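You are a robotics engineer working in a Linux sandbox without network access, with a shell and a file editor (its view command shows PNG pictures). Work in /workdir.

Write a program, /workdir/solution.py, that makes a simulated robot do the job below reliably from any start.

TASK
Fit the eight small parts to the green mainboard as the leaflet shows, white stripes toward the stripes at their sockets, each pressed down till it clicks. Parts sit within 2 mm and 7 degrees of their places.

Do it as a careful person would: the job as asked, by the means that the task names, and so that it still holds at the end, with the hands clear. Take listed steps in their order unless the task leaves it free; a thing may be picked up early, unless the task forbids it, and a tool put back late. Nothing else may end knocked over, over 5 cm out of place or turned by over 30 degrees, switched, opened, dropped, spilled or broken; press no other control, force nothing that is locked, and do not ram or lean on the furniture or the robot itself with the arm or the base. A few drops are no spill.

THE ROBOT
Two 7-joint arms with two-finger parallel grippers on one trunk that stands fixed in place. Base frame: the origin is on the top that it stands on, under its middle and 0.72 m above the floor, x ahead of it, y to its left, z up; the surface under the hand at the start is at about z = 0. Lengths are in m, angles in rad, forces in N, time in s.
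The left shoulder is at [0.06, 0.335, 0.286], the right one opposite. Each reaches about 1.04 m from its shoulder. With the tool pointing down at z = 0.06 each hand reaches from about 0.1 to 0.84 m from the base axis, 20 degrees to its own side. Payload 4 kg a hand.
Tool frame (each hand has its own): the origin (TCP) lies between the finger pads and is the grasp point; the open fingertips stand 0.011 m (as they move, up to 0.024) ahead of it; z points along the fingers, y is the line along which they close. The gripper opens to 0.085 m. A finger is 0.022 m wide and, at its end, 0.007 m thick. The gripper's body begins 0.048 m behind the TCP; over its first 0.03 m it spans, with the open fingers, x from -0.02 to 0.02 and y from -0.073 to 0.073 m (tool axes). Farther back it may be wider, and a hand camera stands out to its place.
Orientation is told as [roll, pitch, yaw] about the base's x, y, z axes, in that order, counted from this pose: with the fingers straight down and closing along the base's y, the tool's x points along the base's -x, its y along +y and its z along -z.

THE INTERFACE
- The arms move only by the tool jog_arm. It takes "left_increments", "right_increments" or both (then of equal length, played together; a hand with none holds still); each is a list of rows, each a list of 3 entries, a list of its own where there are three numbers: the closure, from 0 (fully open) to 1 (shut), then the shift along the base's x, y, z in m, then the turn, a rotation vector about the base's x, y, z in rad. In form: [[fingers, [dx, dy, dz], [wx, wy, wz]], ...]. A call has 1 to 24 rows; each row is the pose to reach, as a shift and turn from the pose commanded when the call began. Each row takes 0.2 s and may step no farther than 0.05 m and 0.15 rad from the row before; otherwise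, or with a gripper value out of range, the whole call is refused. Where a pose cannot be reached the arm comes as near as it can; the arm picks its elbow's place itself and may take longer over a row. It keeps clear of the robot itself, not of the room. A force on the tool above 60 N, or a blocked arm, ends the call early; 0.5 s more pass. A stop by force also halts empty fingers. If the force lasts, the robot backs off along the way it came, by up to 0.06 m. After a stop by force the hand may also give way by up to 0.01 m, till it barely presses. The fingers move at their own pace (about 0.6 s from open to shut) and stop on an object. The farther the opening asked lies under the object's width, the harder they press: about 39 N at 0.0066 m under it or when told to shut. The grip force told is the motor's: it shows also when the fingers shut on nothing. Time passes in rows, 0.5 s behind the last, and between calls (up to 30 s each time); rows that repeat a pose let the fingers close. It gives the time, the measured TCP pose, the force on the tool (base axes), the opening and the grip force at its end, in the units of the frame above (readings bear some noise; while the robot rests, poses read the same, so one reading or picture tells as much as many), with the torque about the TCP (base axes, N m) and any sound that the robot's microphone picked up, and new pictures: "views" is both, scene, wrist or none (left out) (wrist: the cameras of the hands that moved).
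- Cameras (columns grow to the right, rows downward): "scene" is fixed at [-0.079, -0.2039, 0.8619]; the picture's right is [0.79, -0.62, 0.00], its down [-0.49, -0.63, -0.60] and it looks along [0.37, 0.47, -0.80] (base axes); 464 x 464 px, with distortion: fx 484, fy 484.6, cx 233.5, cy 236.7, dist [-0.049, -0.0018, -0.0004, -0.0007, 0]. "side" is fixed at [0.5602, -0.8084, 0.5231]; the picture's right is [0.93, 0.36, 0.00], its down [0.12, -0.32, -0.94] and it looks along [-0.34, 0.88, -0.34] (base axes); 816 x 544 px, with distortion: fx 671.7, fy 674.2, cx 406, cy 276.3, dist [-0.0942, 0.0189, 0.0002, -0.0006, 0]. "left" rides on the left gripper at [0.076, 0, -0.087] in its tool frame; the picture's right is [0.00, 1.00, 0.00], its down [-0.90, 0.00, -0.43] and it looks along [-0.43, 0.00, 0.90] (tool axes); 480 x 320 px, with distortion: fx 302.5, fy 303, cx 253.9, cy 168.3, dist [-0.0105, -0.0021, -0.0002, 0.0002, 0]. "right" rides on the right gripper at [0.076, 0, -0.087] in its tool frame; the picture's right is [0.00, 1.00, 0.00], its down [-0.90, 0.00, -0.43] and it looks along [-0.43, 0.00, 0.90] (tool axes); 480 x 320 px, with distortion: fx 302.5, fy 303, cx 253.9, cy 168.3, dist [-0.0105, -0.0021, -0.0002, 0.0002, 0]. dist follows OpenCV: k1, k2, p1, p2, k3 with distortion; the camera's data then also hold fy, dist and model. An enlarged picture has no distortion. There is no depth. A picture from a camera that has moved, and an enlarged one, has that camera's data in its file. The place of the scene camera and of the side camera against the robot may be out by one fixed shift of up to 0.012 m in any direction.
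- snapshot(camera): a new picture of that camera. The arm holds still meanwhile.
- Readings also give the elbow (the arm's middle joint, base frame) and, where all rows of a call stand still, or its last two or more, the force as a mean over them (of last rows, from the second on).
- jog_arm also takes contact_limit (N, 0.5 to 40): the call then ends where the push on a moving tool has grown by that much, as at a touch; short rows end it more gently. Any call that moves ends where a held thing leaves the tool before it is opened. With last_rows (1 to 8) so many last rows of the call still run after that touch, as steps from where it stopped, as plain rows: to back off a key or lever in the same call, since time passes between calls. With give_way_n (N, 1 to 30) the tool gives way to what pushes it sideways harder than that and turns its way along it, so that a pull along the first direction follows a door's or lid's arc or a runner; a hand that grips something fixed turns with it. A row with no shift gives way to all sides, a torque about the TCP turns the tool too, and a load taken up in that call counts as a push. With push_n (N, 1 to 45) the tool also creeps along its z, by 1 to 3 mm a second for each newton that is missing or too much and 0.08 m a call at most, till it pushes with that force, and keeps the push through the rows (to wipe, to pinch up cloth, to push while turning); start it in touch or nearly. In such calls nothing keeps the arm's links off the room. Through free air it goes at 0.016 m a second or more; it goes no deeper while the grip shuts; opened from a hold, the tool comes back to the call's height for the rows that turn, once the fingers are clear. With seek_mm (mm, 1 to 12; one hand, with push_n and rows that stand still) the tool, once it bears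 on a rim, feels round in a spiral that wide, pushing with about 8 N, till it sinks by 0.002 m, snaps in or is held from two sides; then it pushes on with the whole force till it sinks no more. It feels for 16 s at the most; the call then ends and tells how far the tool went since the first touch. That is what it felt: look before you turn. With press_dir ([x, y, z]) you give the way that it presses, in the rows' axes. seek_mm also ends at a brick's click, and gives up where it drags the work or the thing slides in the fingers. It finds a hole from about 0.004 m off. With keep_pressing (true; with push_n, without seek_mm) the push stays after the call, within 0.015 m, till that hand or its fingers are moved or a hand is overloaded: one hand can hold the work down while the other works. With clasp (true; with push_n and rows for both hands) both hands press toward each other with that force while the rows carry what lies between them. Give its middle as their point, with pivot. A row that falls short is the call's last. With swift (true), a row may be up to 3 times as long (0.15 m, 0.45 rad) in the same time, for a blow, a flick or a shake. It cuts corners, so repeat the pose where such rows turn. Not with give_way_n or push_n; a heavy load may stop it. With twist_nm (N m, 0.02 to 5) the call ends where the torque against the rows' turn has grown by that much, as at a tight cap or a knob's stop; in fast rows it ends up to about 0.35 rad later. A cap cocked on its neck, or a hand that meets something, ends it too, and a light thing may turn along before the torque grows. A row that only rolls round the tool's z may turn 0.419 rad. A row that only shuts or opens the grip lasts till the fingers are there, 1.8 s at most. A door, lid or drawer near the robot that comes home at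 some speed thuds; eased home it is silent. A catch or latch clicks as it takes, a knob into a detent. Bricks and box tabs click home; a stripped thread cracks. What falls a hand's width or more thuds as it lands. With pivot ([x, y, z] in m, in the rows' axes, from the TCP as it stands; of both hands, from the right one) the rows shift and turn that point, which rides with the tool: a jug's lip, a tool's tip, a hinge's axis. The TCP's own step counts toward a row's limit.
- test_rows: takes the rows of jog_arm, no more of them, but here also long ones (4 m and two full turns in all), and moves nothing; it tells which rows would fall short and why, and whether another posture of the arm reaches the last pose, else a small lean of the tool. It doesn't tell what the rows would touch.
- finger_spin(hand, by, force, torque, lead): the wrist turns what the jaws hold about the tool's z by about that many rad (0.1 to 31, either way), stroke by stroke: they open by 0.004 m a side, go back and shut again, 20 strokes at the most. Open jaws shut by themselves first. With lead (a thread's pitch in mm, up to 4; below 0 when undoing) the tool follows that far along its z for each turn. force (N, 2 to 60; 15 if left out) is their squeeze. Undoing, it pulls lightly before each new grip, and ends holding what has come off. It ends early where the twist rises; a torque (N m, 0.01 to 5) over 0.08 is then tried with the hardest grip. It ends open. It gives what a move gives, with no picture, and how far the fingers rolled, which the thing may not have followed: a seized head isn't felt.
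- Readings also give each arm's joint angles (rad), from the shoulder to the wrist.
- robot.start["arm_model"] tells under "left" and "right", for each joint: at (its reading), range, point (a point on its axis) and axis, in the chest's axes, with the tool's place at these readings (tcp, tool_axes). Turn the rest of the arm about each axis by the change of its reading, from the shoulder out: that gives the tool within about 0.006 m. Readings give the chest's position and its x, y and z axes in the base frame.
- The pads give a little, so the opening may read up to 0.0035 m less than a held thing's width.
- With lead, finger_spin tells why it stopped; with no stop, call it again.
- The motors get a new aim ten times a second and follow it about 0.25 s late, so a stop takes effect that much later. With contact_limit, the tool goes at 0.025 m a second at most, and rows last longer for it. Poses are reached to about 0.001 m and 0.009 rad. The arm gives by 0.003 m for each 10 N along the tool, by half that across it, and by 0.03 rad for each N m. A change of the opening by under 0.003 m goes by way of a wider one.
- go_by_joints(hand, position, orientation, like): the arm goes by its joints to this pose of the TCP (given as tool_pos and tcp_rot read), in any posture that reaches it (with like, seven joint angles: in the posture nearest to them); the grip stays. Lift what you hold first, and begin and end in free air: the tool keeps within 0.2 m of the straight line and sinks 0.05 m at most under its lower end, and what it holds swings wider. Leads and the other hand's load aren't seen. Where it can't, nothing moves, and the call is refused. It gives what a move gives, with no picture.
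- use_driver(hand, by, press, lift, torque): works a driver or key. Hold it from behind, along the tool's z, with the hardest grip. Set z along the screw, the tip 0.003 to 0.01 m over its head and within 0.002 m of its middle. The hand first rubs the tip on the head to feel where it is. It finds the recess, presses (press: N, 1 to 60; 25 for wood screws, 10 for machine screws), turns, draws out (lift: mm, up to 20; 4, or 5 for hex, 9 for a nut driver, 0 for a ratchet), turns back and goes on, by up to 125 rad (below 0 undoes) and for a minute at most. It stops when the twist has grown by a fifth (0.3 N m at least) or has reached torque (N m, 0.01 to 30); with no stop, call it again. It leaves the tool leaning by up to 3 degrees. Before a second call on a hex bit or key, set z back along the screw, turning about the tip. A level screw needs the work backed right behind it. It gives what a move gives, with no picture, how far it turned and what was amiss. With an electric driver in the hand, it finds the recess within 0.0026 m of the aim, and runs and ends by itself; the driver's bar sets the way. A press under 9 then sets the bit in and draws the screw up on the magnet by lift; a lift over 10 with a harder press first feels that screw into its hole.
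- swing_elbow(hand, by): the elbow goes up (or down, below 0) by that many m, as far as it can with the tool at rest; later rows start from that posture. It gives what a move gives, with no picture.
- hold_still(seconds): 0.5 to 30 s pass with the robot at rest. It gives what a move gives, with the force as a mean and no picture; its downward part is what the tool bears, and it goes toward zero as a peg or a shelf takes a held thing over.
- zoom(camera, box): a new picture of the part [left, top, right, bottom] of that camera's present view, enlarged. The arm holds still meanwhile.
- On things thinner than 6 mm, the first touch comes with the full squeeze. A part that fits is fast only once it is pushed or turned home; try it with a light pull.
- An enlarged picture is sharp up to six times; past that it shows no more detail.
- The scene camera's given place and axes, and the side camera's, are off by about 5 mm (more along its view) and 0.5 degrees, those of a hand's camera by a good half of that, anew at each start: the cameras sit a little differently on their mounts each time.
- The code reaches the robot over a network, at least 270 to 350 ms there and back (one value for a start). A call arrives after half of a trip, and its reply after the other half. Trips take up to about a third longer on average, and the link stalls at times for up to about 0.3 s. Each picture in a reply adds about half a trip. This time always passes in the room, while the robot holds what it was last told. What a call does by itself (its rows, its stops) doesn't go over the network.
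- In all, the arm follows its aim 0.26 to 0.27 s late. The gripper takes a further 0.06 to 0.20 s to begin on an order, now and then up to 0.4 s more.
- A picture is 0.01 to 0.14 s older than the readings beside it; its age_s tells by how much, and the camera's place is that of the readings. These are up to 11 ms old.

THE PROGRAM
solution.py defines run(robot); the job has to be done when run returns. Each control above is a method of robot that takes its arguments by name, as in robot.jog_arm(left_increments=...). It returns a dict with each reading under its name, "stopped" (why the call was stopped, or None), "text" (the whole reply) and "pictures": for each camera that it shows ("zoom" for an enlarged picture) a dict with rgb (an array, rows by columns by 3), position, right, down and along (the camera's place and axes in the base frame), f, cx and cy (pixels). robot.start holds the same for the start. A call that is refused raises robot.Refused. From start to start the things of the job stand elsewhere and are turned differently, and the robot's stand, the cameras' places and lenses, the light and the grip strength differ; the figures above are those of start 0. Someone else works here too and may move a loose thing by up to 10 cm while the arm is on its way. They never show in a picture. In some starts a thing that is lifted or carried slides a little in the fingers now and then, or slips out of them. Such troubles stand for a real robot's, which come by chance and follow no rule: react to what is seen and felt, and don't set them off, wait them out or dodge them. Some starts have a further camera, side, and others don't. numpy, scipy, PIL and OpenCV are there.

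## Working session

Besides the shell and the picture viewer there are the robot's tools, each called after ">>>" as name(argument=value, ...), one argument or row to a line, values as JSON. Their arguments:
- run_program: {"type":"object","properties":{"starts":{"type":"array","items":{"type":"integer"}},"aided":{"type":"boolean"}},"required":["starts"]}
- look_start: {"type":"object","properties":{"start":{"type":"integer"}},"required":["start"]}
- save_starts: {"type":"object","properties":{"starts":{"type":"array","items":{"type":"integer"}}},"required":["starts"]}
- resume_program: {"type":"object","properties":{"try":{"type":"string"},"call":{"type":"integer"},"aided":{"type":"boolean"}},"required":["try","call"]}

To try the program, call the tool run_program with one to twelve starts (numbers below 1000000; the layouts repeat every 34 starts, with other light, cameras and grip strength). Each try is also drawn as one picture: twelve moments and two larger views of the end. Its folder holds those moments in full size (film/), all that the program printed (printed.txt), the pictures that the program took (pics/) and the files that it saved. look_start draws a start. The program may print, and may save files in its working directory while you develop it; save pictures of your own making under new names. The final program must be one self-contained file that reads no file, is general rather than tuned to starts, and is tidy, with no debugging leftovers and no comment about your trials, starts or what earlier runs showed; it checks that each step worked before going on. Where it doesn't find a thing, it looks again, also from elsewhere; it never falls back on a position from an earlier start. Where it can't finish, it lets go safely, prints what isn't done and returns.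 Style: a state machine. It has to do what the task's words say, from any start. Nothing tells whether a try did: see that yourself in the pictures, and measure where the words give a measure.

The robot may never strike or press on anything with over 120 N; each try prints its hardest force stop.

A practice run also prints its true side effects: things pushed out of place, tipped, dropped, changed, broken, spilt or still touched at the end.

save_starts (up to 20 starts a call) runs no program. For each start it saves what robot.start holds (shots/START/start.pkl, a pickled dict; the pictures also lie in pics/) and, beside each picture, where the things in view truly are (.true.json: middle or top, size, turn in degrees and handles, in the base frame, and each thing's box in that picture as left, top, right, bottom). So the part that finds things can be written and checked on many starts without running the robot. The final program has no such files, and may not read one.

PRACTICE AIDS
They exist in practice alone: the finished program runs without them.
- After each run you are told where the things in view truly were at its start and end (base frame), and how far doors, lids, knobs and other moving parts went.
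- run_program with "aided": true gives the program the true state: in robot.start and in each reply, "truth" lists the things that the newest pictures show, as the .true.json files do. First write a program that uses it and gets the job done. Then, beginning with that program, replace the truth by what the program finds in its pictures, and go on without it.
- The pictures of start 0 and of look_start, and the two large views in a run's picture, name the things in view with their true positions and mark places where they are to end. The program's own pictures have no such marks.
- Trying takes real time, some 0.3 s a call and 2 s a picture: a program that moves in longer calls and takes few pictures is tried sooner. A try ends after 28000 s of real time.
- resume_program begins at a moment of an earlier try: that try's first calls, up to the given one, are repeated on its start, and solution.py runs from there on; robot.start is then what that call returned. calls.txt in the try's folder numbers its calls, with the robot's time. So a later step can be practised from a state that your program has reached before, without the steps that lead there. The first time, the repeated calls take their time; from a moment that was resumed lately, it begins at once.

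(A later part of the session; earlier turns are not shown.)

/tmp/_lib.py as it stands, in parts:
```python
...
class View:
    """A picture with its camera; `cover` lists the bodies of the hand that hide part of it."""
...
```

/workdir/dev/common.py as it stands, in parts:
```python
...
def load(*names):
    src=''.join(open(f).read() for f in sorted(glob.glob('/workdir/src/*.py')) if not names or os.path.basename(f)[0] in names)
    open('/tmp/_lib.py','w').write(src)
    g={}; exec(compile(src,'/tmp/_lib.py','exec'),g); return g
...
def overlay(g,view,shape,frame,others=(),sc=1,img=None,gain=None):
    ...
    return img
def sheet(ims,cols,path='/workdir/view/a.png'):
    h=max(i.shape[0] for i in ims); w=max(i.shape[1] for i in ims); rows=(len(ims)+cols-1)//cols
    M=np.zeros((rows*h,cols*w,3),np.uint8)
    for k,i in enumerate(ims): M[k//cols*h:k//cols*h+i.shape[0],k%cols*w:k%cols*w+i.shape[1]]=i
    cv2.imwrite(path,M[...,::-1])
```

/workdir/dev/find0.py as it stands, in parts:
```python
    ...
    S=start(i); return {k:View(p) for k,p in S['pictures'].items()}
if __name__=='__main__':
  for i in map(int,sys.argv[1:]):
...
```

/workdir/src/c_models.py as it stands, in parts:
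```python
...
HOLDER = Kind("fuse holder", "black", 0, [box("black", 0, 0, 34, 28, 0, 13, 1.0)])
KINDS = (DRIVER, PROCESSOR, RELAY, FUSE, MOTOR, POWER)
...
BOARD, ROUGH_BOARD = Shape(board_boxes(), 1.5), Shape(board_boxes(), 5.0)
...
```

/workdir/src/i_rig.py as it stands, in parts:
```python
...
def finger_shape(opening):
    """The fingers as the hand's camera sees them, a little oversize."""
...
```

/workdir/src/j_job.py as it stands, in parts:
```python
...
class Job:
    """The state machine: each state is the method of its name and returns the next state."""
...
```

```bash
        view = self.rig.zoom(self.hand, apply(seat, kind.shape.centre), kind.shape.radius + 0.012)
        others = [(BOARD, self.bench.board)] + self.bench.fitted_bodies(without=socket)
        frame, agreement = fit_edges([view], kind.shape, seat, slack_of([0.0015] * 3, [0.03] * 3), FINE, others)
        distance, angle = apart(frame, seat)
        return agreement > SHOWN and distance < 0.0025 and angle < 0.12

    # The states.

    def board_views(self):
        """Pictures in which to seek the board: the first ones, then new ones from elsewhere."""
        for camera in self.rig.fixed_cameras + list(HANDS):
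            yield camera, self.rig.view(camera)
        for hand, y in (("right", 0.0), ("left", 0.5), ("right", 0.25), ("right", -0.3)):
            self.bench.parking = {name: self.rig.joints(name) for name in HANDS}
            self.hand = None
            if self.look_at(hand, np.array([0.28, y, 0]), [0.48]):
                for camera in [hand] + self.rig.fixed_cameras:
                    yield camera, self.rig.snapshot(camera)

    def find_board(self):
        for camera, view in self.board_views():
            guess, agreement = locate_board(view)
            if agreement > 0.2:
                frame, agreement = refit_board(self.rig.zoom(camera, guess[:3, 3], 0.13), guess, 0.006)
                if agreement > FOUND:
                    self.bench.board = level(frame)
                    return State.PARK
        print("The mainboard was not found.")
        return State.DONE

    def park(self):
        """Finds the leaflet and clears both arms away from the board."""
        rig, bench = self.rig, self.bench
        bench.leaflet = locate_leaflet([rig.view(camera) for camera in rig.fixed_cameras], bench.board)[0]
        self.hand = None
        for hand in sorted(HANDS, key=lambda name: -level_distance(rig.tool(name)[:3, 3], bench.board[:3, 3])):
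            bench.parking[hand] = parking_posture(hand, bench.standing_blocks(), bench.board, rig.joints(hand))
            self.travel(hand, bench.parking[hand])
        bench.leaflet = locate_leaflet([rig.snapshot(camera) for camera in rig.fixed_cameras], bench.board)[0]
        return State.CALIBRATE

    def calibrate(self):
        """Measures the board and the mount of a hand's camera from several sides."""
        rig, bench = self.rig, self.bench
        target = apply(bench.board, BOARD.centre)
        hand = self.move.hand if self.move else min(
            HANDS, key=lambda name: abs(level_distance(SHOULDER[name], target) - 0.42))
        tools, sightings, views, guess = [], [], [], bench.board
        while len(sightings) < 4 and len(tools) < 7:
            if not self.look_at(hand, apply(guess, BOARD.centre), [0.21, 0.26] if sightings else [0.3], tools):
                break
            view = rig.snapshot(hand)
            tools.append(rig.tool(hand))
            span = 0.02 if sightings or self.calibrated else 0.06
            frame, agreement = refit_board(view, guess, span, bench.fitted_bodies())
            if agreement > FOUND:
                sightings.append((tools[-1], inverse(view.frame) @ frame))
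                views.append(view)
                guess = level(frame)
        if len(sightings) < 3:
            raise Setback(f"the {hand} hand's camera did not see the board from enough sides")
        mount, board, scatter = calibrate_mount(sightings, guess)
        if scatter > 12:
            raise Setback("the views of the board do not agree")
        rig.mount[hand], bench.board = mount, board
        first, self.move = not self.calibrated, None
        self.calibrated.add(hand)
        if not first:
            return State.CHOOSE
        for view, (tool, _) in zip(views, sightings):
            view.frame = tool @ mount
        fixed = [rig.view(camera) for camera in rig.fixed_cameras if self.register(camera)]
        frame, agreement = locate_leaflet(fixed + views, board)
        if agreement > 0.1:
            bench.leaflet = frame
        return State.SURVEY

    def survey(self):
        """Looks over the table from one station after another till all parts are known."""
        bench = self.bench
        targets = [apply(bench.board, (x, y, 0.02)) for x, y in STATIONS]
        if self.lost_at is not None:
            targets = [self.lost_at] + sorted(targets, key=lambda target: level_distance(target, self.lost_at))
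        self.false_spots, self.lost_at = [], None
        distances = [0.36, 0.3, 0.25] if self.setbacks % 2 == 0 else [0.27, 0.22]
        for target in targets:
            hands = sorted(self.calibrated, key=lambda name: name != self.hand) + list(set(HANDS) - self.calibrated)
            if any(self.look_at(hand, target, distances) for hand in hands):
                self.take_stock(self.hand)
            if not self.missing():
                return State.CHOOSE
        self.travel(self.hand, bench.parking[self.hand])
        for camera in self.rig.fixed_cameras:
            if self.missing():
                self.take_stock(camera)
        kind = SOCKETS[self.open_sockets()[0]][0]
        if not self.loose(kind):
            self.setbacks += 2
            raise Setback(f"no {kind.name} was found")
        return State.CHOOSE

    def choose(self):
        """Plans the next transfer, in the leaflet's order."""
        self.move, sockets = None, self.open_sockets()
        if not sockets or self.setbacks > MOST_SETBACKS:
            return State.FINISH
        kind = SOCKETS[sockets[0]][0]
        if not self.loose(kind):
            return State.SURVEY
        arms = {hand: (self.rig.joints(hand), OTHER_HAND_COST * ((hand != self.hand) + (hand not in self.calibrated)))
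                for hand in HANDS}
        sockets = [socket for socket in sockets if SOCKETS[socket][0] is kind]
        self.move = plan_transfer(self.bench, self.loose(kind), sockets, arms, self.shunned)
        if self.move is None:
            self.lost_at = self.loose(kind)[0].centre * (1, 1, 0)
            self.bench.loose.remove(self.loose(kind)[0])
            raise Setback(f"no way was found to take the {kind.name}")
        return State.REACH if self.move.hand in self.calibrated else State.CALIBRATE

    def reach(self):
        """Goes to the stand-off and looks whether the part and its neighbours lie as planned."""
        move, bench = self.move, self.bench
        self.employ(move.hand)
        self.travel(move.hand, move.joints, move.grip.width + GRASP_SPARE)
        planned = move.part
        bench.loose.remove(planned)
        move.part = self.identify(move.hand, planned.kind, planned.centre)
        before = list(bench.loose)
        self.false_spots = [spot for spot in self.false_spots if spot[0] is not planned.kind]
        self.take_stock(move.hand, around=planned.centre)
        if move.part is None:
            self.lost_at = planned.centre
            raise Setback(f"the {planned.kind.name} is no longer where it was")
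        if planned.kind.symmetric and apart(move.part.frame, planned.frame)[1] > 2.5:
            move.part.frame = move.part.frame @ pose(rotation=HALF_TURN)
        distance, angle = apart(move.part.frame, planned.frame)
        newcomers = [part for part in bench.loose if part not in before
                     and level_distance(part.centre, planned.centre) < 0.1]
        if distance > 0.004 or angle > 0.12 or newcomers or move.part not in bench.loose:
            self.setbacks += 0.5
            return State.CHOOSE
        return State.GRASP

    def grasp(self):
        """Comes down over the part, feeling its way, and shuts the fingers."""
        rig, hand, move = self.rig, self.hand, self.move
        target = move.part.frame @ move.grip.tool
        if rig.jog(hand, [stand_off(target), shifted(target, RISE * Z)], pace=0.012, contact_limit=5):
            raise Setback("the hand met something on its way to the part")
        rig.settle(hand, shifted(target, RISE * Z), 1.0 * MM)
        balls = hand_balls(move.grip.width)
        on_table = (carried(target, balls)[:, 2] - balls[:, 3]).min() < 1.5 * MM
        depth = rig.tool(hand)[2, 3] - target[2, 3] + 1.2 * MM * on_table
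        rig.jog(hand, [shifted(rig.aim[hand], -depth * Z)], pace=0.002, contact_limit=3)
        if rig.tool(hand)[2, 3] - target[2, 3] > 2.5 * MM:
            raise Setback("the fingers came down on something")
        rig.set_opening(hand, 0)
        self.taken_at = rig.tool(hand)
        if abs(rig.opening(hand) - move.grip.width) > 2 * MM:
            raise Setback(f"the fingers did not close on the {move.part.kind.name} as planned")
        slip = (inverse(self.taken_at) @ target)[:3, 3] * (1, 0, 1)
        self.held = shifted(inverse(move.grip.tool), slip)
        self.bench.loose.remove(move.part)
        return State.LIFT

    def lift(self):
        """Lifts the part, unless it proves to be fast in its socket, and looks how it is held."""
        rig, hand, move = self.rig, self.hand, self.move
        tool = rig.aim[hand]
        if rig.jog(hand, [shifted(tool, RISE * Z)], pace=0.002, contact_limit=5):
            for socket in self.open_sockets():
                if SOCKETS[socket][0] is move.part.kind and any(
                        apart(seat, move.part.frame) < (0.003, 0.15) for seat in self.bench.seats(socket)):
                    move.socket = socket
                    self.clicks.add(socket)
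                    return State.RELEASE
            raise Setback(f"the {move.part.kind.name} did not come up with the hand")
        if rig.jog(hand, [stand_off(tool)], pace=0.012):
            raise Setback(f"the lift of the {move.part.kind.name} was stopped")
        self.look_in_hand()
        return State.CARRY

    def carry(self):
        """Takes the part to the stand-off over its goal."""
        move, hand = self.move, self.hand
        tall, low = self.bench.tall_blocks(hand), self.bench.low_blocks()
        grips = [Grip(inverse(self.held), move.grip.width), move.grip]
        cost, joints = visit_costs(hand, move.part.kind, grips, move.goal, RELEASE_SPARE, tall, low)
        cost = cost + 0.2 * swing(joints, self.rig.joints(hand)) + [[0], [1]]
        if not np.isfinite(cost).any():
            raise Setback("the goal cannot be reached with this grip")
        self.travel(hand, joints[np.unravel_index(cost.argmin(), cost.shape)])
        self.presses = 0
        return State.SET_DOWN if move.socket is None else State.ALIGN

    def align(self):
        """Hovers over the socket and sets the part true to it by what one picture shows of both."""
        rig, hand, bench, move = self.rig, self.hand, self.bench, self.move
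        kind, seat = move.part.kind, move.goal
        for _ in range(4):
            hover = shifted(seat @ inverse(self.held), (kind.plug + HOVER) * Z)
            if rig.jog(hand, [hover], pace=0.012, contact_limit=5):
                raise Setback("the hand was stopped on its way to the socket")
            view = self.look_in_hand()
            others = bench.fitted_bodies() + [(kind.shape, rig.tool(hand) @ self.held)]
            board, agreement = fit_edges([view], BOARD, bench.board, slack_of([0.001, 0.001, 0.0001], [0.0003] * 3),
                                         FINE, others)
            if agreement > FOUND:
                seat = board @ inverse(bench.board) @ move.goal
            target = seat @ inverse(self.held)
            balls = hand_balls(move.grip.width, RELEASE_SPARE)
            if gap(carried(move.goal @ inverse(self.held), balls), balls[:, 3], bench.low_blocks()) < -1.0 * MM:
                raise Setback("the part sits so that the fingers would meet the board's fittings")
            distance, angle = apart(shifted(target, (kind.plug + HOVER) * Z), hover)
            if distance < 0.003 and angle < 0.08:
                break
        low_hover = shifted(target, (kind.plug + 0.003) * Z)
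        if not rig.jog(hand, [low_hover], pace=0.003, contact_limit=4):
            rig.settle(hand, low_hover, 0.8 * MM)
        return State.INSERT

    def insert(self):
        """Presses the part home; without a click a light pull tells whether it is fast."""
        rig, hand, move = self.rig, self.hand, self.move
        rig.press_down(hand, 25 + 7 * self.presses, 3 + self.presses)
        self.presses += 1
        if abs(rig.opening(hand) - move.grip.width) > 0.003:
            raise Setback(f"the {move.part.kind.name} has left its place in the fingers")
        if not rig.clicked():
            height = (rig.tool(hand) @ self.held)[2, 3] - move.goal[2, 3]
            rise = max(move.part.kind.plug + HOVER - height, 0.004)
            if not rig.jog(hand, [shifted(rig.aim[hand], rise * Z)], pace=0.001, contact_limit=4):
                if self.presses < 3:
                    return State.ALIGN
                raise Setback(f"the {move.part.kind.name} does not go into its socket")
        self.clicks.add(move.socket)
        return State.RELEASE

    def release(self):
        self.rig.set_opening(self.hand, self.move.grip.width + RELEASE_SPARE)
        self.held = None
        self.withdraw()
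        return State.CHOOSE if self.move.socket is None else State.CHECK

    def check(self):
        """Confirms by picture that the part that clicked is in its seat."""
        socket = self.move.socket
        place = apply(self.bench.seat(socket), SOCKETS[socket][0].shape.centre)
        self.bench.seated.add(socket)
        if not (self.is_seated(socket) or self.look_at(self.hand, place, [0.2, 0.25], [self.rig.tool(self.hand)])
                and self.is_seated(socket)):
            self.bench.seated.remove(socket)
            self.lost_at = place
            raise Setback(f"the {SOCKETS[socket][0].name} is not seen in its seat")
        self.setbacks, self.shunned = 0, []
        return State.CHOOSE

    def set_down(self):
        """Lowers the part till it touches the table."""
        rig, hand, move = self.rig, self.hand, self.move
        if self.presses == 0:
            self.look_in_hand()
        target = move.goal @ inverse(self.held)
        if not rig.jog(hand, [shifted(target, 0.008 * Z)], pace=0.012, contact_limit=4):
            rig.jog(hand, [shifted(target, -0.002 * Z)], pace=0.001, contact_limit=2)
        self.bench.loose.append(Part(move.part.kind, move.goal))
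        self.setbacks += 0.5
        return State.RELEASE

    def recover(self):
        """Gets the hand free and empty after a setback."""
        rig, hand, move = self.rig, self.hand, self.move
        if self.bench.board is None:
            return State.FIND_BOARD
        if len(self.bench.parking) < len(HANDS) or hand is None:
            return State.PARK
        if self.held is not None and rig.opening(hand) > 0.003 and self.setbacks <= MOST_SETBACKS + 2:
            return self.put_aside()
        if self.held is not None:
            self.lost_at = rig.tool(hand)[:3, 3] * (1, 1, 0) + 0.02 * Z
            self.held = None
        if rig.closure[hand] == 1 and move is not None:
            rig.set_opening(hand, max(rig.opening(hand), move.grip.width) + RELEASE_SPARE)
        if rig.tool(hand)[2, 3] < 0.09:
            self.withdraw()
        return State.CHOOSE if self.calibrated else State.CALIBRATE

    def put_aside(self):
        """Turns the transfer under way into one that sets the held part down on the table."""
        rig, hand, move = self.rig, self.hand, self.move
        tool = rig.aim[hand]
        if tool[2, 3] < 0.1 and rig.jog(hand, [shifted(tool, RISE * Z), stand_off(tool)], pace=0.006, contact_limit=8):
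            self.held = None
            raise Setback("the held part does not come free")
        move.socket, self.presses = None, 1
        move.goal, joints = resting_place(self.bench, hand, move.part, Grip(inverse(self.held), move.grip.width),
                                          rig.joints(hand))
        self.travel(hand, joints)
        return State.SET_DOWN

    def finish(self):
        """Looks over the whole board once more and takes the hands clear."""
        bench = self.bench
        if not self.open_sockets() and self.look_at(self.hand, apply(bench.board, BOARD.centre), [0.26, 0.32]):
            view = self.rig.snapshot(self.hand)
            for socket in sorted(bench.seated):
                others = [(BOARD, bench.board)] + bench.fitted_bodies(without=socket)
                slack = slack_of([0.001] * 3, [0.02] * 3)
                agreement = fit_edges([view], SOCKETS[socket][0].rough, bench.seat(socket), slack, FINE[:2], others)[1]
                if agreement < SHOWN and not self.is_seated(socket):
                    print(f"The {SOCKETS[socket][0].name} clicked but is not clearly seen in its seat.")
        self.travel(self.hand, bench.parking[self.hand])
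        return State.DONE


def run(robot):
    Job(robot).run()
E
python3 - <<'E'
p='/workdir/src/a_head.py'; s=open(p).read()
s=s.replace("import dataclasses\n","import dataclasses\nimport enum\n")
s=s.replace("def nudged(","""def level(frame):
    \"\"\"The frame laid flat on the table.\"\"\"
    return pose(frame[:3, 3] * (1, 1, 0), turn(math.atan2(frame[1, 0], frame[0, 0]) * Z))


def nudged(""")
open(p,'w').write(s)
p='/workdir/src/h_plan.py'; s=open(p).read()
s=s.replace("""    frame: np.ndarray

    @property""","""    frame: np.ndarray
    agreement: float = 0.0

    @property""")
s=s.replace('''    def fitted_bodies(self):
        return [(SOCKETS[socket][0].rough, self.seat(socket)) for socket in self.seated]

    def bodies(self, without=None):
        """The board and the parts, as a camera sees them."""
        return ([(BOARD, self.board)] + self.fitted_bodies()
                + [(part.kind.rough, part.frame) for part in self.loose if part is not without])
''','''    def fitted_bodies(self, without=None):
        return [(SOCKETS[socket][0].rough, self.seat(socket)) for socket in self.seated - {without}]

    def bodies(self):
        """The board and the parts in it, as a camera sees them."""
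        return [(BOARD, self.board), (BASE_PLATE, self.board)] + self.fitted_bodies()

    def grounds(self, place, kind):
        """The heights at which a part seen at this place may rest."""
        outside = np.abs(apply(inverse(self.board), place)[:2])
        heights = [0.0] * bool(np.any(outside > BOARD.size[:2] / 2))
        if np.all(outside < BASE_PLATE.size[:2] / 2 + 0.003):
            heights += [PCB_TOP * MM, 0.026] if not heights else [BASE_PLATE.bounds[1, 2]]
        return heights
''')
s=s.replace("def __init__(self, bench, part, frame, arms):\n        self.bench, self.part, self.frame, self.arms = bench, part, frame, arms","def __init__(self, bench, part, frame, arms, shunned=()):\n        self.bench, self.part, self.frame, self.arms, self.shunned = bench, part, frame, arms, shunned")
s=s.replace("""            hopeful = np.flatnonzero""","""            pick += [[self.shunned.count((hand, self.grips[row].family))] for row in rows]
            hopeful = np.flatnonzero""")
s=s.replace("def plan_transfer(bench, parts, sockets, arms):","def plan_transfer(bench, parts, sockets, arms, shunned=()):").replace("Handling(bench, part, part.frame, arms) for","Handling(bench, part, part.frame, arms, shunned) for")
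s=s.replace("def plan_transfer(",'''def resting_place(bench, hand, part, grip, joints):
    """A free pose on the table for a part that is held with this grip, and the posture over it."""
    tall, low, options = bench.tall_blocks(hand), bench.low_blocks(), []
    for place, (rank, rest), yaw in itertools.product(free_places(bench, part), enumerate(part.kind.rests),
                                                      np.radians(np.arange(0, 360, 45))):
        goal = pose(place + 1.5 * MM * Z, turn(yaw * Z)) @ rest
        if np.isfinite(pad_costs([grip], goal, RELEASE_SPARE, tall + low)[0]):
            cost, postures_there = visit_costs(hand, part.kind, [grip], goal, RELEASE_SPARE, tall, low)
            cost = cost[0] + 0.3 * swing(postures_there[0], joints) + 2 * (rank > 0)
            options.append((cost.min(), shifted(goal, -1.5 * MM * Z), postures_there[0, cost.argmin()]))
    cost, goal, posture = min(options, key=lambda option: option[0], default=(np.inf, None, None))
    return (goal, posture) if np.isfinite(cost) else (None, None)


def plan_transfer(''')
open(p,'w').write(s)
p='/workdir/src/c_models.py'; s=open(p).read()
s=s.replace("\n\n# The leaflet's sheet","\nBASE_PLATE = Shape([box(\"metal\", 0, 0, 200, 126, 0, 6)], 100)\n\n# The leaflet's sheet")
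open(p,'w').write(s)
E
cat > dev/hook.py <<'E'


# ======== development hooks (not part of the final program)
import pickle as _pickle, time as _time, traceback as _tb
np.set_printoptions(precision=4, suppress=True, linewidth=200)
_LOG = []
def _fmt(F):
    return f"{(F[:3,3]*1000).round(1)} yaw {math.degrees(math.atan2(F[1,0],F[0,0])):.1f} tilt {math.degrees(math.acos(np.clip(F[2,2],-1,1))):.1f}"
def _keep(tag, view, **kw):
    _LOG.append(dict(tag=tag, pic=view.pic, frame=view.frame, hand=view.hand, **kw)); return len(_LOG)-1
_vi = View.__init__
def _view_init(self, picture, frame=None, cover=()):
    _vi(self, picture, frame, cover); self.pic = picture; self.hand = [(s.low[0,1], f) for s, f in cover]
View.__init__ = _view_init
def _wrap(name, show):
    f = globals()[name]
    def w(*a, **k):
        t = _time.process_time(); r = f(*a, **k); print(f"    {name} [{_time.process_time()-t:.1f}s]", show(r, *a, **k)); return r
    globals()[name] = w
_wrap('locate_part', lambda r, v, kind, place, grounds, o: f"#{_keep('part', v, kind=kind.name, place=place, grounds=grounds, fit=r[0])} {kind.name} at {(place*1000).round()} {grounds} -> c {(apply(r[0], kind.shape.centre)*1000).round(1)} {_fmt(r[0])} a {r[1]:.2f}")
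_wrap('locate_held', lambda r, v, kind, tool, held, o: f"#{_keep('held', v, kind=kind.name, tool=tool, prior=held, fit=tool@r[0])} d {((apply(r[0],kind.shape.centre)-apply(held,kind.shape.centre))*1000).round(2)} rot {(turn_vector(r[0]@inverse(held))).round(3)} a {r[1]:.2f} | {_fmt(tool@r[0])}")
_wrap('refit_board', lambda r, v, *a: f"#{_keep('board', v, fit=r[0])} {_fmt(r[0])} a {r[1]:.2f}")
_wrap('locate_board', lambda r, v: f"{_fmt(r[0]) if r[0] is not None else None} a {r[1]:.2f}")
_wrap('locate_leaflet', lambda r, vs, b: f"{(apply(r[0], LEAFLET.centre)*1000).round() if r[0] is not None else None} {_fmt(r[0]) if r[0] is not None else None} a {r[1]:.2f}")
_wrap('spots', lambda r, v, b, bodies, sc: f"#{_keep('spots', v, board=b, leaflet=sc[0][1])} {len(r)}")
_wrap('calibrate_mount', lambda r, s, b: f"mount {((inverse(NOMINAL_MOUNT)@r[0])[:3,3]*1000).round(1)} {(turn_vector(inverse(NOMINAL_MOUNT)@r[0])*1000).round(1)} board {_fmt(r[1])} scatter {r[2]:.1f}")
def _plan(m, *a):
    if m is None: return None
    ti = lambda F: round(math.degrees(math.acos(np.clip(-(F@m.grip.tool)[2,2],-1,1))))
    return f"{m.part.kind.name} {m.hand} socket {m.socket} cost {m.cost:.1f} {m.grip.family} tilt {ti(m.part.frame)}/{ti(m.goal)} tip {(apply(m.grip.tool, tip_reach(m.grip.width)*Z)*1000).round(1)} goal {_fmt(m.goal)}"
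_wrap('plan_transfer', _plan)
_cmd = Rig.command
def _command(self, control, hand, target, /, **k):
    s = _cmd(self, control, hand, target, **k); r = self.reading; self.calls = getattr(self, 'calls', 0) + 1
    o = {a: b for a, b in k.items() if a in ('contact_limit', 'push_n', 'seek_mm')}
    err = (self.tool(hand)[:3,3]-target[:3,3])*1000
    if s or 'push_n' in k or r.get('heard') or np.linalg.norm(err) > 2.5 or _VERBOSE or ('like' in k and np.abs(self.joints(hand)-k['like']).max() > 0.15):
        print(f"      t{r['clock']} {'joints' if 'like' in k else 'jog'} {o} err {err.round(1)} rot {apart(self.tool(hand),target)[1]:.3f} F {r[hand+'_wrist_force']} w {r[hand+'_gripper_width']} {r.get('heard') or ''} {r.get(f'the {hand} tool went since the first touch') or ''} {(s or '')[:90]}", (self.joints(hand)-k['like']).round(2) if 'like' in k else '')
    return s
Rig.command = _command
_VERBOSE = False
def _state(name):
    f = getattr(Job, name)
    def w(self):
        print(f"{name.upper()} t{self.rig.reading['clock']} cpu{_time.process_time():.0f}"); return f(self)
    setattr(Job, name, w)
for _s in State:
    if _s is not State.DONE: _state(_s.name.lower())
_is = Job.is_seated
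def _is_seated(self, socket):
    global fit_edges
    f = fit_edges
    def w(views, shape, frame, *a, **k):
        r = f(views, shape, frame, *a, **k); D = inverse(frame)@r[0]
        print(f"    seated? #{_keep('seated', views[0], kind=SOCKETS[socket][0].name, fit=r[0], seat=frame)} {(D[:3,3]*1000).round(1)} {turn_vector(D).round(3)} a {r[1]:.2f}"); return r
    fit_edges = w
    try: return _is(self, socket)
    finally: fit_edges = f
Job.is_seated = _is_seated
def run(robot):
    job = Job(robot)
    try: job.run()
    except Exception: print(_tb.format_exc())
    _pickle.dump(dict(log=_LOG, board=job.bench.board, mount=job.rig.mount, leaflet=job.bench.leaflet), open('log.pkl', 'wb'))
E
cp solution.py dev/explore8.py; cat > dev/build.sh <<'E'
#!/bin/sh
cd /workdir; cat src/*.py > solution.py
[ "$1" = final ] || cat dev/hook.py >> solution.py
[ -n "$2" ] && echo "$2" >> solution.py
python3 -c "import solution"; rm -rf __pycache__
E
chmod +x dev/build.sh; dev/build.sh dev "_VERBOSE = True"; python3 -m pyflakes solution.py 2>/dev/null | head
```

```text
(no output)
```

```bash
cd /workdir; python3 - <<'E'
p='/workdir/dev/hook.py'; s=open(p).read()
s=s.replace("def run(robot):\n    job = Job(robot)","""class _Spy:
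    def __init__(self, robot): self._r = robot
    def __getattr__(self, n): return getattr(self._r, n)
    def zoom(self, **k):
        r = self._r.zoom(**k)
        T = [t for t in r.get('truth') or [] if any(w in t['name'] for w in ('module', 'relay', 'fuse', 'connector'))]
        if T and len(T) < 4: print('      truth', [(t['name'][:9], t['centre'], t['yaw'], t['tilt']) for t in T])
        return r
def run(robot):
    job = Job(_Spy(robot))""")
open(p,'w').write(s)
E
dev/build.sh dev "_VERBOSE = False"
```

```text
(no output)
```

>>> run_program(
  starts=[4],
  aided=true,
)

```text
start 4: the program ran to its end; ended at 787 s after 262 calls; force stops 0; side effects: none; picture: runs/009_start4/film.png
truly, at the start (base frame, m): driver module middle [0.33, 0.477, 0.012], turned 74.0 degrees; driver module middle [0.225, 0.509, 0.012], turned 9.0 degrees; driver module middle [0.147, 0.228, 0.012], turned -11.0 degrees; processor module middle [0.179, 0.18, 0.01], turned 101.0 degrees; plug-in relay middle [0.183, 0.304, 0.017], turned -55.0 degrees; flat fuse middle [0.425, 0.161, 0.002], turned -14.0 degrees; motor connector middle [0.419, 0.436, 0.011], turned -179.0 degrees; power connector middle [0.169, 0.103, 0.011], turned -126.0 degrees; thumb nut middle [0.355, -0.084, 0.022], turned -90.0 degrees; ring roller middle [0.301, -0.072, 0.019], turned -90.0 degrees; thumb nut middle [0.355, -0.136, 0.022], turned -90.0 degrees; ring roller middle [0.263, -0.072, 0.019], turned -90.0 degrees; ring roller middle [0.301, -0.11, 0.019], turned -90.0 degrees; peg holder middle [0.315, -0.11, 0.008], turned -90.0 degrees; ring roller middle [0.263, -0.11, 0.019], turned -90.0 degrees; ring roller middle [0.301, -0.148, 0.019], turned -90.0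 degrees
truly, at the end (base frame, m): driver module middle [0.331, 0.273, 0.031], turned -90.0 degrees; driver module middle [0.331, 0.311, 0.031], turned -90.0 degrees; driver module middle [0.331, 0.235, 0.031], turned -90.0 degrees; processor module middle [0.282, 0.309, 0.03], turned -90.0 degrees; plug-in relay middle [0.33, 0.195, 0.036], turned -90.0 degrees; flat fuse middle [0.286, 0.274, 0.024], turned -90.0 degrees; motor connector middle [0.419, 0.436, 0.011], turned -179.0 degrees; power connector middle [0.169, 0.103, 0.011], turned -126.0 degrees
002, 0.026] -> c [286.8 274.1  25.5] [296.1 274.2  23.3] yaw -89.8 tilt 76.6 a 0.62
CHOOSE t735.4 cpu188
    plan_transfer [0.6s] None
CHOOSE: no way was found to take the flat fuse
RECOVER t735.4 cpu189
CHOOSE t735.4 cpu189
SURVEY t735.4 cpu189
    spots [0.8s] #79 13
    locate_part [1.2s] #80 flat fuse at [283. 275.  12.] [0.018000000000000002, 0.026] -> c [287.1 273.9  26. ] [296.5 274.   25.2] yaw -89.8 tilt 85.3 a 0.53
CHOOSE t740.0 cpu191
    plan_transfer [0.6s] None
CHOOSE: no way was found to take the flat fuse
RECOVER t740.0 cpu192
CHOOSE t740.0 cpu192
SURVEY t740.0 cpu192
    spots [0.8s] #81 17
    locate_part [1.3s] #82 flat fuse at [283. 275.  12.] [0.018000000000000002, 0.026] -> c [287.3 274.4  26.4] [296.5 274.4  24.1] yaw -89.6 tilt 75.9 a 0.62
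CHOOSE t745.0 cpu194
    plan_transfer [0.5s] None
CHOOSE: no way was found to take the flat fuse
RECOVER t745.0 cpu194
CHOOSE t745.0 cpu194
SURVEY t745.0 cpu194
    spots [0.9s] #83 13
    locate_part [1.5s] #84 flat fuse at [283. 275.  12.] [0.018000000000000002, 0.026] -> c [287.  274.   26.5] [296.2 274.   24.2] yaw -89.8 tilt 75.7 a 0.62
CHOOSE t750.0 cpu197
    plan_transfer [0.7s] None
CHOOSE: no way was found to take the flat fuse
RECOVER t750.0 cpu198
CHOOSE t750.0 cpu198
SURVEY t750.0 cpu198
    spots [0.8s] #85 17
    locate_part [1.5s] #86 flat fuse at [283. 275.  12.] [0.018000000000000002, 0.026] -> c [287.2 274.3  25.4] [296.4 274.4  23.3] yaw -89.9 tilt 76.9 a 0.61
CHOOSE t755.6 cpu201
    plan_transfer [0.6s] None
CHOOSE: no way was found to take the flat fuse
RECOVER t755.6 cpu201
CHOOSE t755.6 cpu201
SURVEY t755.6 cpu201
    spots [0.8s] #87 13
    locate_part [1.7s] #88 flat fuse at [283. 275.  12.] [0.018000000000000002, 0.026] -> c [286.9 273.7  25.3] [296.2 273.8  23.2] yaw -89.7 tilt 76.9 a 0.58
CHOOSE t761.1 cpu204
    plan_transfer [0.8s] None
CHOOSE: no way was found to take the flat fuse
RECOVER t761.1 cpu205
CHOOSE t761.1 cpu205
SURVEY t761.1 cpu205
    spots [0.8s] #89 17
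    locate_part [1.8s] #90 flat fuse at [285. 275.  12.] [0.018000000000000002, 0.026] -> c [287.4 274.3  25.5] [296.7 274.4  23.3] yaw -89.7 tilt 76.7 a 0.62
CHOOSE t766.8 cpu208
    plan_transfer [0.7s] None
CHOOSE: no way was found to take the flat fuse
RECOVER t766.8 cpu209
CHOOSE t766.8 cpu209
FINISH t766.8 cpu209
      t779.2 joints {} err [-0.3  0.1  0.2] rot 0.005 F [0.0, 0.2, 0.6] w 0.0846    [ 0.17 -0.    0.18  0.   -0.01  0.01  0.01]
Not fitted: flat fuse, motor connector, power connector
```

```bash
cd /workdir; head -190 runs/009_start4/printed.txt | cut -c1-210
```

```text
FIND_BOARD t0.0 cpu1
    locate_board [6.7s] [308.8 252.1   9.4] yaw -90.3 tilt 0.5 a 0.67
    refit_board [0.4s] #0 [310.5 253.2   7.6] yaw -90.4 tilt 0.3 a 0.76
PARK t0.0 cpu8
    locate_leaflet [5.9s] [573. 367. 136.] [505.5 373.5   3.9] yaw -94.4 tilt 62.9 a 0.25
      t27.2 joints {} err [-0.4  0.5  0.2] rot 0.002 F [0.0, -0.2, 0.1] w 0.0857    [ 0.41 -0.01  0.41  0.01  0.    0.    0.  ]
    locate_leaflet [5.8s] [573. 367. 136.] [505.5 373.5   3.9] yaw -94.4 tilt 62.9 a 0.25
CALIBRATE t27.2 cpu20
    refit_board [2.1s] #1 [303.  254.2  -0.7] yaw -89.7 tilt 0.2 a 0.63
    refit_board [0.6s] #2 [308.6 256.6   2.3] yaw -90.2 tilt 0.9 a 0.42
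    refit_board [0.4s] #3 [305.2 256.9  -0.5] yaw -89.8 tilt 0.4 a 0.62
    refit_board [0.5s] #4 [304.9 253.3  -0.2] yaw -89.8 tilt 0.7 a 0.51
    calibrate_mount [0.1s] mount [-2.3 -0.3  0.2] [-5.   0.2  8.4] board [305.2 255.5  -0.2] yaw -90.3 tilt 0.2 scatter 10.0
    refit_board [1.2s] #5 [310.4 253.2   7.6] yaw -90.3 tilt 0.4 a 0.75
    refit_board [1.3s] #6 [308.1 248.   11.4] yaw -89.7 tilt 0.2 a 0.47
    locate_leaflet [7.3s] [551. 362. 139.] [481.3 368.6   8.5] yaw -95.2 tilt 61.9 a 0.32
SURVEY t81.4 cpu35
    spots [0.8s] #7 17
    locate_part [0.7s] #8 flat fuse at [421. 161.  12.] [0.0] -> c [424.9 161.    2.1] [427.3 170.2   1.7] yaw -14.1 tilt 87.1 a 0.65
    locate_part [1.5s] #9 driver module at [145. 230.  11.] [0.0] -> c [147.5 229.   11.5] [147.5 229.   -0. ] yaw -10.8 tilt 0.0 a 0.67
    locate_part [0.7s] #10 fuse holder at [272. 400.  12.] [0.0] -> c [271.4 405.7   6.5] [271.4 405.7   0. ] yaw -89.9 tilt 0.0 a 0.63
    locate_part [6.1s] #11 relay at [174. 314.  12.] [0.0] -> c [183.3 304.8  16.5] [183.3 304.8   0. ] yaw -54.9 tilt 0.0 a 0.48
    locate_part [14.2s] #12 driver module at [275. 194.  12.] [0.018000000000000002, 0.026] -> c [287.9 199.3  36.7] [287.9 199.4  48.2] yaw -0.8 tilt 179.5 a 0.27
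    spots [0.6s] #13 8
    locate_part [7.3s] #14 driver module at [223. 512.  12.] [0.0] -> c [225.8 510.6  11.6] [225.8 510.6   0. ] yaw 8.9 tilt 0.0 a 0.45
    locate_part [1.6s] #15 driver module at [328. 477.  12.] [0.0] -> c [330.1 477.4  11.5] [330.1 477.4  -0. ] yaw 73.7 tilt 0.0 a 0.69
    locate_part [1.0s] #16 motor connector at [414. 435.  12.] [0.0] -> c [419.  436.8  10.5] [419.  436.7  -0. ] yaw -179.6 tilt 0.0 a 0.63
    spots [0.6s] #17 15
    locate_part [2.9s] #18 processor module at [179. 180.  11.] [0.0] -> c [179.7 180.3  10. ] [179.7 180.3  -0. ] yaw 100.5 tilt 0.0 a 0.62
    locate_part [0.8s] #19 power connector at [172. 102.  11.] [0.0] -> c [169.5 103.7  10.5] [169.5 103.7  -0. ] yaw -125.7 tilt 0.0 a 0.61
CHOOSE t144.9 cpu75
    plan_transfer [7.7s] driver module left socket 2 cost 1.2 (0, 0, -1) tilt 0/0 tip [ 0.   1.2 11.7] goal [331.1 235.3  19.3] yaw -90.3 tilt 0.2
REACH t144.9 cpu83
    locate_part [1.8s] #20 driver module at [330. 477.  12.] [0.0] -> c [329.7 477.2  11.5] [329.7 477.2  -0. ] yaw 73.4 tilt 0.0 a 0.73
    spots [0.7s] #21 9
GRASP t163.9 cpu85
GRASP: the fingers did not close on the driver module as planned
RECOVER t174.8 cpu85
CHOOSE t178.8 cpu85
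    plan_transfer [7.3s] driver module left socket 2 cost 1.2 (0, 0, 1) tilt 0/0 tip [ 0.   1.2 11.7] goal [331.1 235.3  19.3] yaw -90.3 tilt 0.2
REACH t178.8 cpu93
    locate_part [1.6s] #22 driver module at [330. 477.  12.] [0.0] -> c [336.7 478.9  11.6] [336.7 478.9   0. ] yaw 90.1 tilt 0.0 a 0.00
    spots [0.6s] #23 12
REACH: the driver module is no longer where it was
RECOVER t198.8 cpu95
CHOOSE t198.8 cpu95
    plan_transfer [4.8s] driver module left socket 0 cost 1.3 (0, 350, 1) tilt 10/10 tip [ 0.   0.9 12.9] goal [331.5 311.3  19.5] yaw -90.3 tilt 0.2
REACH t198.8 cpu100
    locate_part [2.0s] #24 driver module at [226. 511.  12.] [0.0] -> c [224.  508.8  11.6] [224.  508.8   0. ] yaw 9.1 tilt 0.0 a 0.67
    spots [0.7s] #25 16
GRASP t212.9 cpu103
LIFT t224.9 cpu103
    locate_held [0.1s] #26 d [ 0.37 -0.81  0.07] rot [-0.002 -0.013 -0.002] a 0.71 | [221.9 517.   76.4] yaw 9.3 tilt 0.8
CARRY t229.1 cpu103
ALIGN t234.4 cpu103
    locate_held [0.1s] #27 d [-0.06 -0.02  0.08] rot [-0.001 -0.007 -0.   ] a 0.72 | [331.3 312.1  32.1] yaw -90.5 tilt 0.4
INSERT t239.6 cpu103
      t243.6 jog {'push_n': 25, 'seek_mm': 3} err [ 0.4  0.3 -9.1] rot 0.023 F [0.5, -0.1, 2.3] w 0.0137 snap [0.0002, 0.0, -0.0055] stopped in row 3 (left hand): it sank and bears again, or is held from two si
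RELEASE t243.6 cpu103
CHECK t247.8 cpu103
    seated? #28 [-0.4 -0.5  0.4] [-0.011 -0.006 -0.001] a 0.71
CHOOSE t247.8 cpu103
    plan_transfer [1.5s] driver module right socket 2 cost 2.4 (0, 10, 1) tilt 10/10 tip [ 0.   1.3 12.7] goal [331.1 235.3  19.3] yaw -90.3 tilt 0.2
CALIBRATE t247.8 cpu105
    refit_board [0.4s] #29 [302.6 255.    0.7] yaw -89.9 tilt 0.1 a 0.67
    refit_board [0.5s] #30 [306.9 256.    1.6] yaw -90.1 tilt 0.3 a 0.61
    refit_board [0.4s] #31 [305.7 252.9   0.3] yaw -90.0 tilt 0.4 a 0.68
    refit_board [0.5s] #32 [303.5 256.5   1. ] yaw -89.8 tilt 0.3 a 0.74
    calibrate_mount [0.1s] mount [1.5 0.3 1.5] [-1.9  0.1  2.1] board [304.8 254.9  -0.1] yaw -90.1 tilt 0.1 scatter 2.2
CHOOSE t293.5 cpu107
    plan_transfer [2.0s] driver module right socket 2 cost 0.8 (0, 10, 1) tilt 10/10 tip [ 0.   1.3 12.7] goal [330.8 234.9  19.4] yaw -90.1 tilt 0.1
REACH t293.5 cpu109
    locate_part [1.3s] #33 driver module at [147. 229.  12.] [0.0] -> c [147.  227.8  11.5] [147.  227.8  -0. ] yaw -10.7 tilt 0.0 a 0.67
    spots [0.6s] #34 8
GRASP t305.2 cpu111
LIFT t315.4 cpu111
    locate_held [0.0s] #35 d [ 0.12  0.39 -0.09] rot [-0.     0.004 -0.   ] a 0.72 | [146.4 219.9  78. ] yaw -10.7 tilt 0.2
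CARRY t319.4 cpu111
ALIGN t324.5 cpu111
    locate_held [0.1s] #36 d [-1.62 -0.    1.87] rot [ 0.001 -0.002 -0.   ] a 0.61 | [329.2 234.2  29.7] yaw -89.8 tilt 0.2
INSERT t329.5 cpu112
      t337.9 jog {'push_n': 25, 'seek_mm': 3} err [ -2.    0.2 -11.5] rot 0.021 F [-0.1, 0.6, 0.5] w 0.0141 snap [-0.0021, 0.0, -0.0064] stopped in row 3 (right hand): it sank and bears again, or is held from t
RELEASE t337.9 cpu112
CHECK t341.7 cpu112
    seated? #37 [ 0.2 -0.6 -0.2] [-0.001 -0.003 -0.003] a 0.71
CHOOSE t341.7 cpu112
SURVEY t341.7 cpu112
    spots [0.8s] #38 24
    locate_part [1.9s] #39 driver module at [397. 497.  12.] [0.0] -> c [399.  496.2  11.5] [399.  496.2  -0. ] yaw 72.7 tilt 0.0 a 0.63
CHOOSE t347.8 cpu115
    plan_transfer [1.3s] driver module left socket 1 cost 1.5 (0, 350, 1) tilt 10/10 tip [ 0.   0.9 12.9] goal [330.8 272.9  19.5] yaw -90.1 tilt 0.1
REACH t347.8 cpu116
      t364.9 joints {} err [ 0.3 -0.  -0.4] rot 0.001 F [-0.7, 0.3, -0.8] w 0.0848    [ 0.21 -0.01  0.21  0.01  0.    0.    0.  ]
    locate_part [1.4s] #40 driver module at [399. 496.  12.] [0.0] -> c [398.8 495.8  11.5] [398.8 495.8  -0. ] yaw 72.8 tilt 0.0 a 0.71
    spots [0.6s] #41 5
GRASP t371.5 cpu119
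LIFT t381.8 cpu119
    locate_held [0.1s] #42 d [ 0.3  -0.85  0.13] rot [ 0.003 -0.002 -0.   ] a 0.73 | [391.4 497.4  76.9] yaw 72.8 tilt 0.2
CARRY t385.8 cpu119
      t390.2 joints {} err [17.1 36.3 -9.9] rot 0.724 F [0.2, 0.0, 0.5] w 0.0001   stopped (left hand): the held thing left the tool; the commanded pose is now the measured  [-0.06  0.02  0.18  0.02 -0.18 -0.05
CARRY: a move was stopped: stopped (left hand): the held thing left the tool; the commanded pose is now the measured one
RECOVER t390.2 cpu119
CHOOSE t391.8 cpu119
SURVEY t391.8 cpu119
    spots [0.5s] #43 21
    locate_part [17.8s] #44 driver module at [271. 189.  12.] [0.018000000000000002, 0.026] -> c [272.6 195.4  28.7] [272.6 195.1  17.2] yaw -89.3 tilt 1.2 a 0.17
    spots [0.6s] #45 18
    spots [0.7s] #46 19
    spots [0.7s] #47 18
    spots [0.6s] #48 15
    locate_part [7.2s] #49 driver module at [349. 527.  12.] [0.0] -> c [344.8 530.9   7.6] [334.2 535.4   8.1] yaw -23.0 tilt 92.9 a 0.46
CHOOSE t435.9 cpu149
    plan_transfer [0.2s] driver module left socket 1 cost 3.6 (1, 60, -1) tilt 33/60 tip [-0.9  1.6 22.9] goal [330.8 272.9  19.5] yaw -90.1 tilt 0.1
REACH t435.9 cpu149
    locate_part [6.4s] #50 driver module at [345. 531.   8.] [0.0] -> c [345.2 531.1   7.6] [334.6 535.7   8.1] yaw -23.8 tilt 92.9 a 0.45
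    spots [0.6s] #51 5
GRASP t449.2 cpu156
LIFT t464.6 cpu156
    locate_held [0.1s] #52 d [ 0.55 -0.64 -0.26] rot [ 0.002  0.012 -0.004] a 0.66 | [354.1 526.   78.9] yaw -26.1 tilt 93.5
CARRY t468.9 cpu156
ALIGN t480.2 cpu157
    locate_held [0.1s] #53 d [-0.01 -0.26  0.33] rot [-0.    -0.002  0.   ] a 0.55 | [330.3 273.6  32.9] yaw -90.1 tilt 0.3
INSERT t485.0 cpu157
      t490.4 jog {'push_n': 25, 'seek_mm': 3} err [  0.9  -1.2 -13.9] rot 0.085 F [-1.1, 0.5, 1.8] w 0.0141 snap [0.0011, -0.0012, -0.0101] stopped in row 3 (left hand): it sank and bears again, or is held from
RELEASE t490.4 cpu157
CHECK t494.0 cpu157
    seated? #54 [-0.1  0.5  0.1] [-0.     0.004  0.001] a 0.66
CHOOSE t494.0 cpu157
    plan_transfer [1.6s] processor module right socket 3 cost 1.3 (0, 0, 1) tilt 0/0 tip [ 0.   0.3 11.4] goal [281.9 308.9  19.5] yaw -90.1 tilt 0.1
REACH t494.0 cpu158
    locate_part [2.5s] #55 processor module at [180. 180.  10.] [0.0] -> c [178.9 180.1  10.1] [178.9 180.1   0. ] yaw 100.5 tilt 0.0 a 0.61
    spots [0.6s] #56 13
GRASP t520.7 cpu162
LIFT t532.2 cpu162
    locate_held [0.1s] #57 d [ 0.2   0.38 -0.22] rot [0.    0.006 0.001] a 0.55 | [179.1 181.2  78.7] yaw 100.4 tilt 0.2
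CARRY t536.3 cpu162
ALIGN t548.0 cpu162
    locate_held [0.1s] #58 d [ 0.16  0.04 -0.36] rot [ 0.     0.003 -0.   ] a 0.55 | [281.8 308.5  32.3] yaw -90.1 tilt 0.2
INSERT t553.2 cpu163
      t559.6 jog {'push_n': 25, 'seek_mm': 3} err [ 0.2  0.2 -8.3] rot 0.005 F [0.3, -0.3, 0.4] w 0.0184 snap [-0.0002, 0.0001, -0.0052] stopped in row 3 (right hand): it sank and bears again, or is held from t
RELEASE t559.6 cpu163
CHECK t563.2 cpu163
    seated? #59 [0.1 0.1 0. ] [ 0.008 -0.003 -0.004] a 0.59
CHOOSE t563.2 cpu163
    plan_transfer [2.0s] relay right socket 4 cost 0.5 (0, 350, 1) tilt 10/10 tip [ 0.  -1.2 13.7] goal [329.7 194.9  19.4] yaw -90.1 tilt 0.1
REACH t563.2 cpu165
    locate_part [1.2s] #60 relay at [183. 305.  17.] [0.0] -> c [182.6 303.7  16.5] [182.6 303.7  -0. ] yaw -54.6 tilt 0.0 a 0.63
    spots [0.6s] #61 16
GRASP t570.1 cpu167
LIFT t580.1 cpu167
    locate_held [0.0s] #62 d [-0.13  0.39 -0.28] rot [-0.001  0.007  0.002] a 0.82 | [189.8 308.4  75.8] yaw -55.0 tilt 0.6
CARRY t584.5 cpu167
ALIGN t587.2 cpu167
    locate_held [0.0s] #63 d [ 0.14 -0.1  -0.27] rot [ 0.     0.009 -0.001] a 0.55 | [331.3 195.7  33.4] yaw -90.0 tilt 0.8
INSERT t593.3 cpu167
      t597.8 jog {'push_n': 25, 'seek_mm': 3} err [  1.5  -0.5 -11.4] rot 0.005 F [0.7, 0.8, 0.4] w 0.024 snap [-0.0002, 0.0, -0.006] stopped in row 3 (right hand): it sank and bears again, or is held from two 
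RELEASE t597.8 cpu167
CHECK t601.6 cpu167
    seated? #64 [ 0.3 -0.4 -0.5] [ 0.008  0.004 -0.004] a 0.61
CHOOSE t601.6 cpu167
    plan_transfer [0.2s] flat fuse left socket 5 cost 4.8 (0, 320, 1) tilt 47/40 tip [ 0.   6.  10.2] goal [276.8 272.   19.9] yaw -90.1 tilt 0.1
REACH t601.6 cpu167
      t616.3 joints {} err [ 0.2  0.4 -0.2] rot 0.005 F [-0.2, 0.1, 1.0] w 0.0282    [ 0.27 -0.01  0.28  0.   -0.    0.    0.01]
    locate_part [1.0s] #65 flat fuse at [425. 161.   2.] [0.0] -> c [424.1 161.6   2.1] [426.3 170.8   1.7] yaw -13.7 tilt 87.1 a 0.68
    spots [0.6s] #66 9
GRASP t626.6 cpu170
LIFT t636.3 cpu170
    locate_held [0.8s] #67 d [-3.39 -0.58  6.65] rot [ 0.001 -0.294 -0.002] a 0.45 | [419.1 144.2  56.1] yaw -13.6 tilt 70.4
CARRY t640.3 cpu171
ALIGN t650.9 cpu171
    locate_held [0.1s] #68 d [-0.14 -0.01  0.3 ] rot [ 0.001 -0.015 -0.001] a 0.55 | [276.  272.7  33.1] yaw -90.0 tilt 1.1
INSERT t655.9 cpu171
      t668.4 jog {'push_n': 25, 'seek_mm': 3} err [ -0.8  -2.3 -22.6] rot 0.028 F [0.7, -0.7, 1.3] w 0.0193  [-0.0011, -0.0025, -0.0052] stopped in row 3 (left hand): it sank and bears again, or is held from tw
ALIGN t674.0 cpu171
    locate_held [1.2s] #69 d [ 0.59  0.21 -4.55] rot [-0.    -0.012  0.001] a 0.52 | [278.6 271.8  37. ] yaw -89.8 tilt 0.8
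    locate_held [0.0s] #70 d [-0.13  0.14  0.1 ] rot [ 0.    -0.012 -0.   ] a 0.52 | [276.1 272.2  32.4] yaw -89.8 tilt 0.8
INSERT t680.5 cpu173
      t699.4 jog {'push_n': 32, 'seek_mm': 4} err [  3.9   1.  -20.5] rot 0.025 F [-5.3, 0.1, 8.1] w 0.0193  [0.0029, 0.0012, -0.0012]  
      t701.1 jog {'contact_limit': 4} err [ -0.5   0.1 -23. ] rot 0.000 F [-1.3, 0.5, 1.2] w 0.0193   stopped in row 5 (left hand): the force on the tool changed by as much as was asked; the c 
RELEASE t701.1 cpu173
CHECK t705.1 cpu173
    seated? #71 [-0. -0.  0.] [-0.     0.002  0.002] a 0.22
    seated? #72 [ 0.  -0.9  0. ] [ 0.003 -0.    -0.004] a 0.12
CHECK: the flat fuse is not seen in its seat
RECOVER t716.3 cpu173
CHOOSE t716.3 cpu173
SURVEY t716.3 cpu173
    spots [0.6s] #73 15
    locate_part [8.3s] #74 flat fuse at [285. 275.  12.] [0.018000000000000002, 0.026] -> c [287.3 274.4  26.7] [296.8 274.5  26.3] yaw -89.9 tilt 87.2 a 0.49
CHOOSE t718.2 cpu182
```

```bash
cd /workdir; export OMP_NUM_THREADS=1 OPENBLAS_NUM_THREADS=1; cat > dev/show.py <<'E'
from common import *
g=load('a','b','c','d','e','f','g','h','i'); globals().update({k:v for k,v in g.items() if k[0]!='_'})
KN={k.name:k for k in KINDS+(HOLDER,)}
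def log(run): return pickle.load(open(glob.glob(f'/workdir/runs/{int(run):03d}_*/log.pkl')[0],'rb'))
def mkview(e):
    cover=[(finger_shape(max(0,2*(-y-0.008))),f) for y,f in e['hand']]
    return View(e['pic'],e['frame'],cover)
if __name__=='__main__':
    ims=[]; run=None
    for a in sys.argv[1:]:
        if ':' in a: run,a=a.split(':'); L=log(run)['log']
        raw=a.endswith('r'); e=L[int(a.rstrip('r'))]; v=mkview(e)
        if e.get('fit') is None or raw: im=np.clip(np.float32(e['pic']['rgb'])*130/np.median(v.rgb.max(-1)),0,255).astype('u1')
        else: im=overlay(g,v,KN[e['kind']].shape if 'kind' in e else BOARD,e['fit'])
        if im.shape[0]>320: s=min(480/im.shape[1],320/im.shape[0]); im=cv2.resize(im,None,fx=s,fy=s,interpolation=cv2.INTER_AREA)
        cv2.putText(im,f'{run}:{a}',(4,14),0,.5,(255,255,0),1); ims.append(im)
    if os.path.exists('/workdir/view/a.png'): os.remove('/workdir/view/a.png')
    sheet(ims,3)
E
python3 dev/show.py 9:65 67 68 69 70 71 2 4 12
```

```text
(no output)
```

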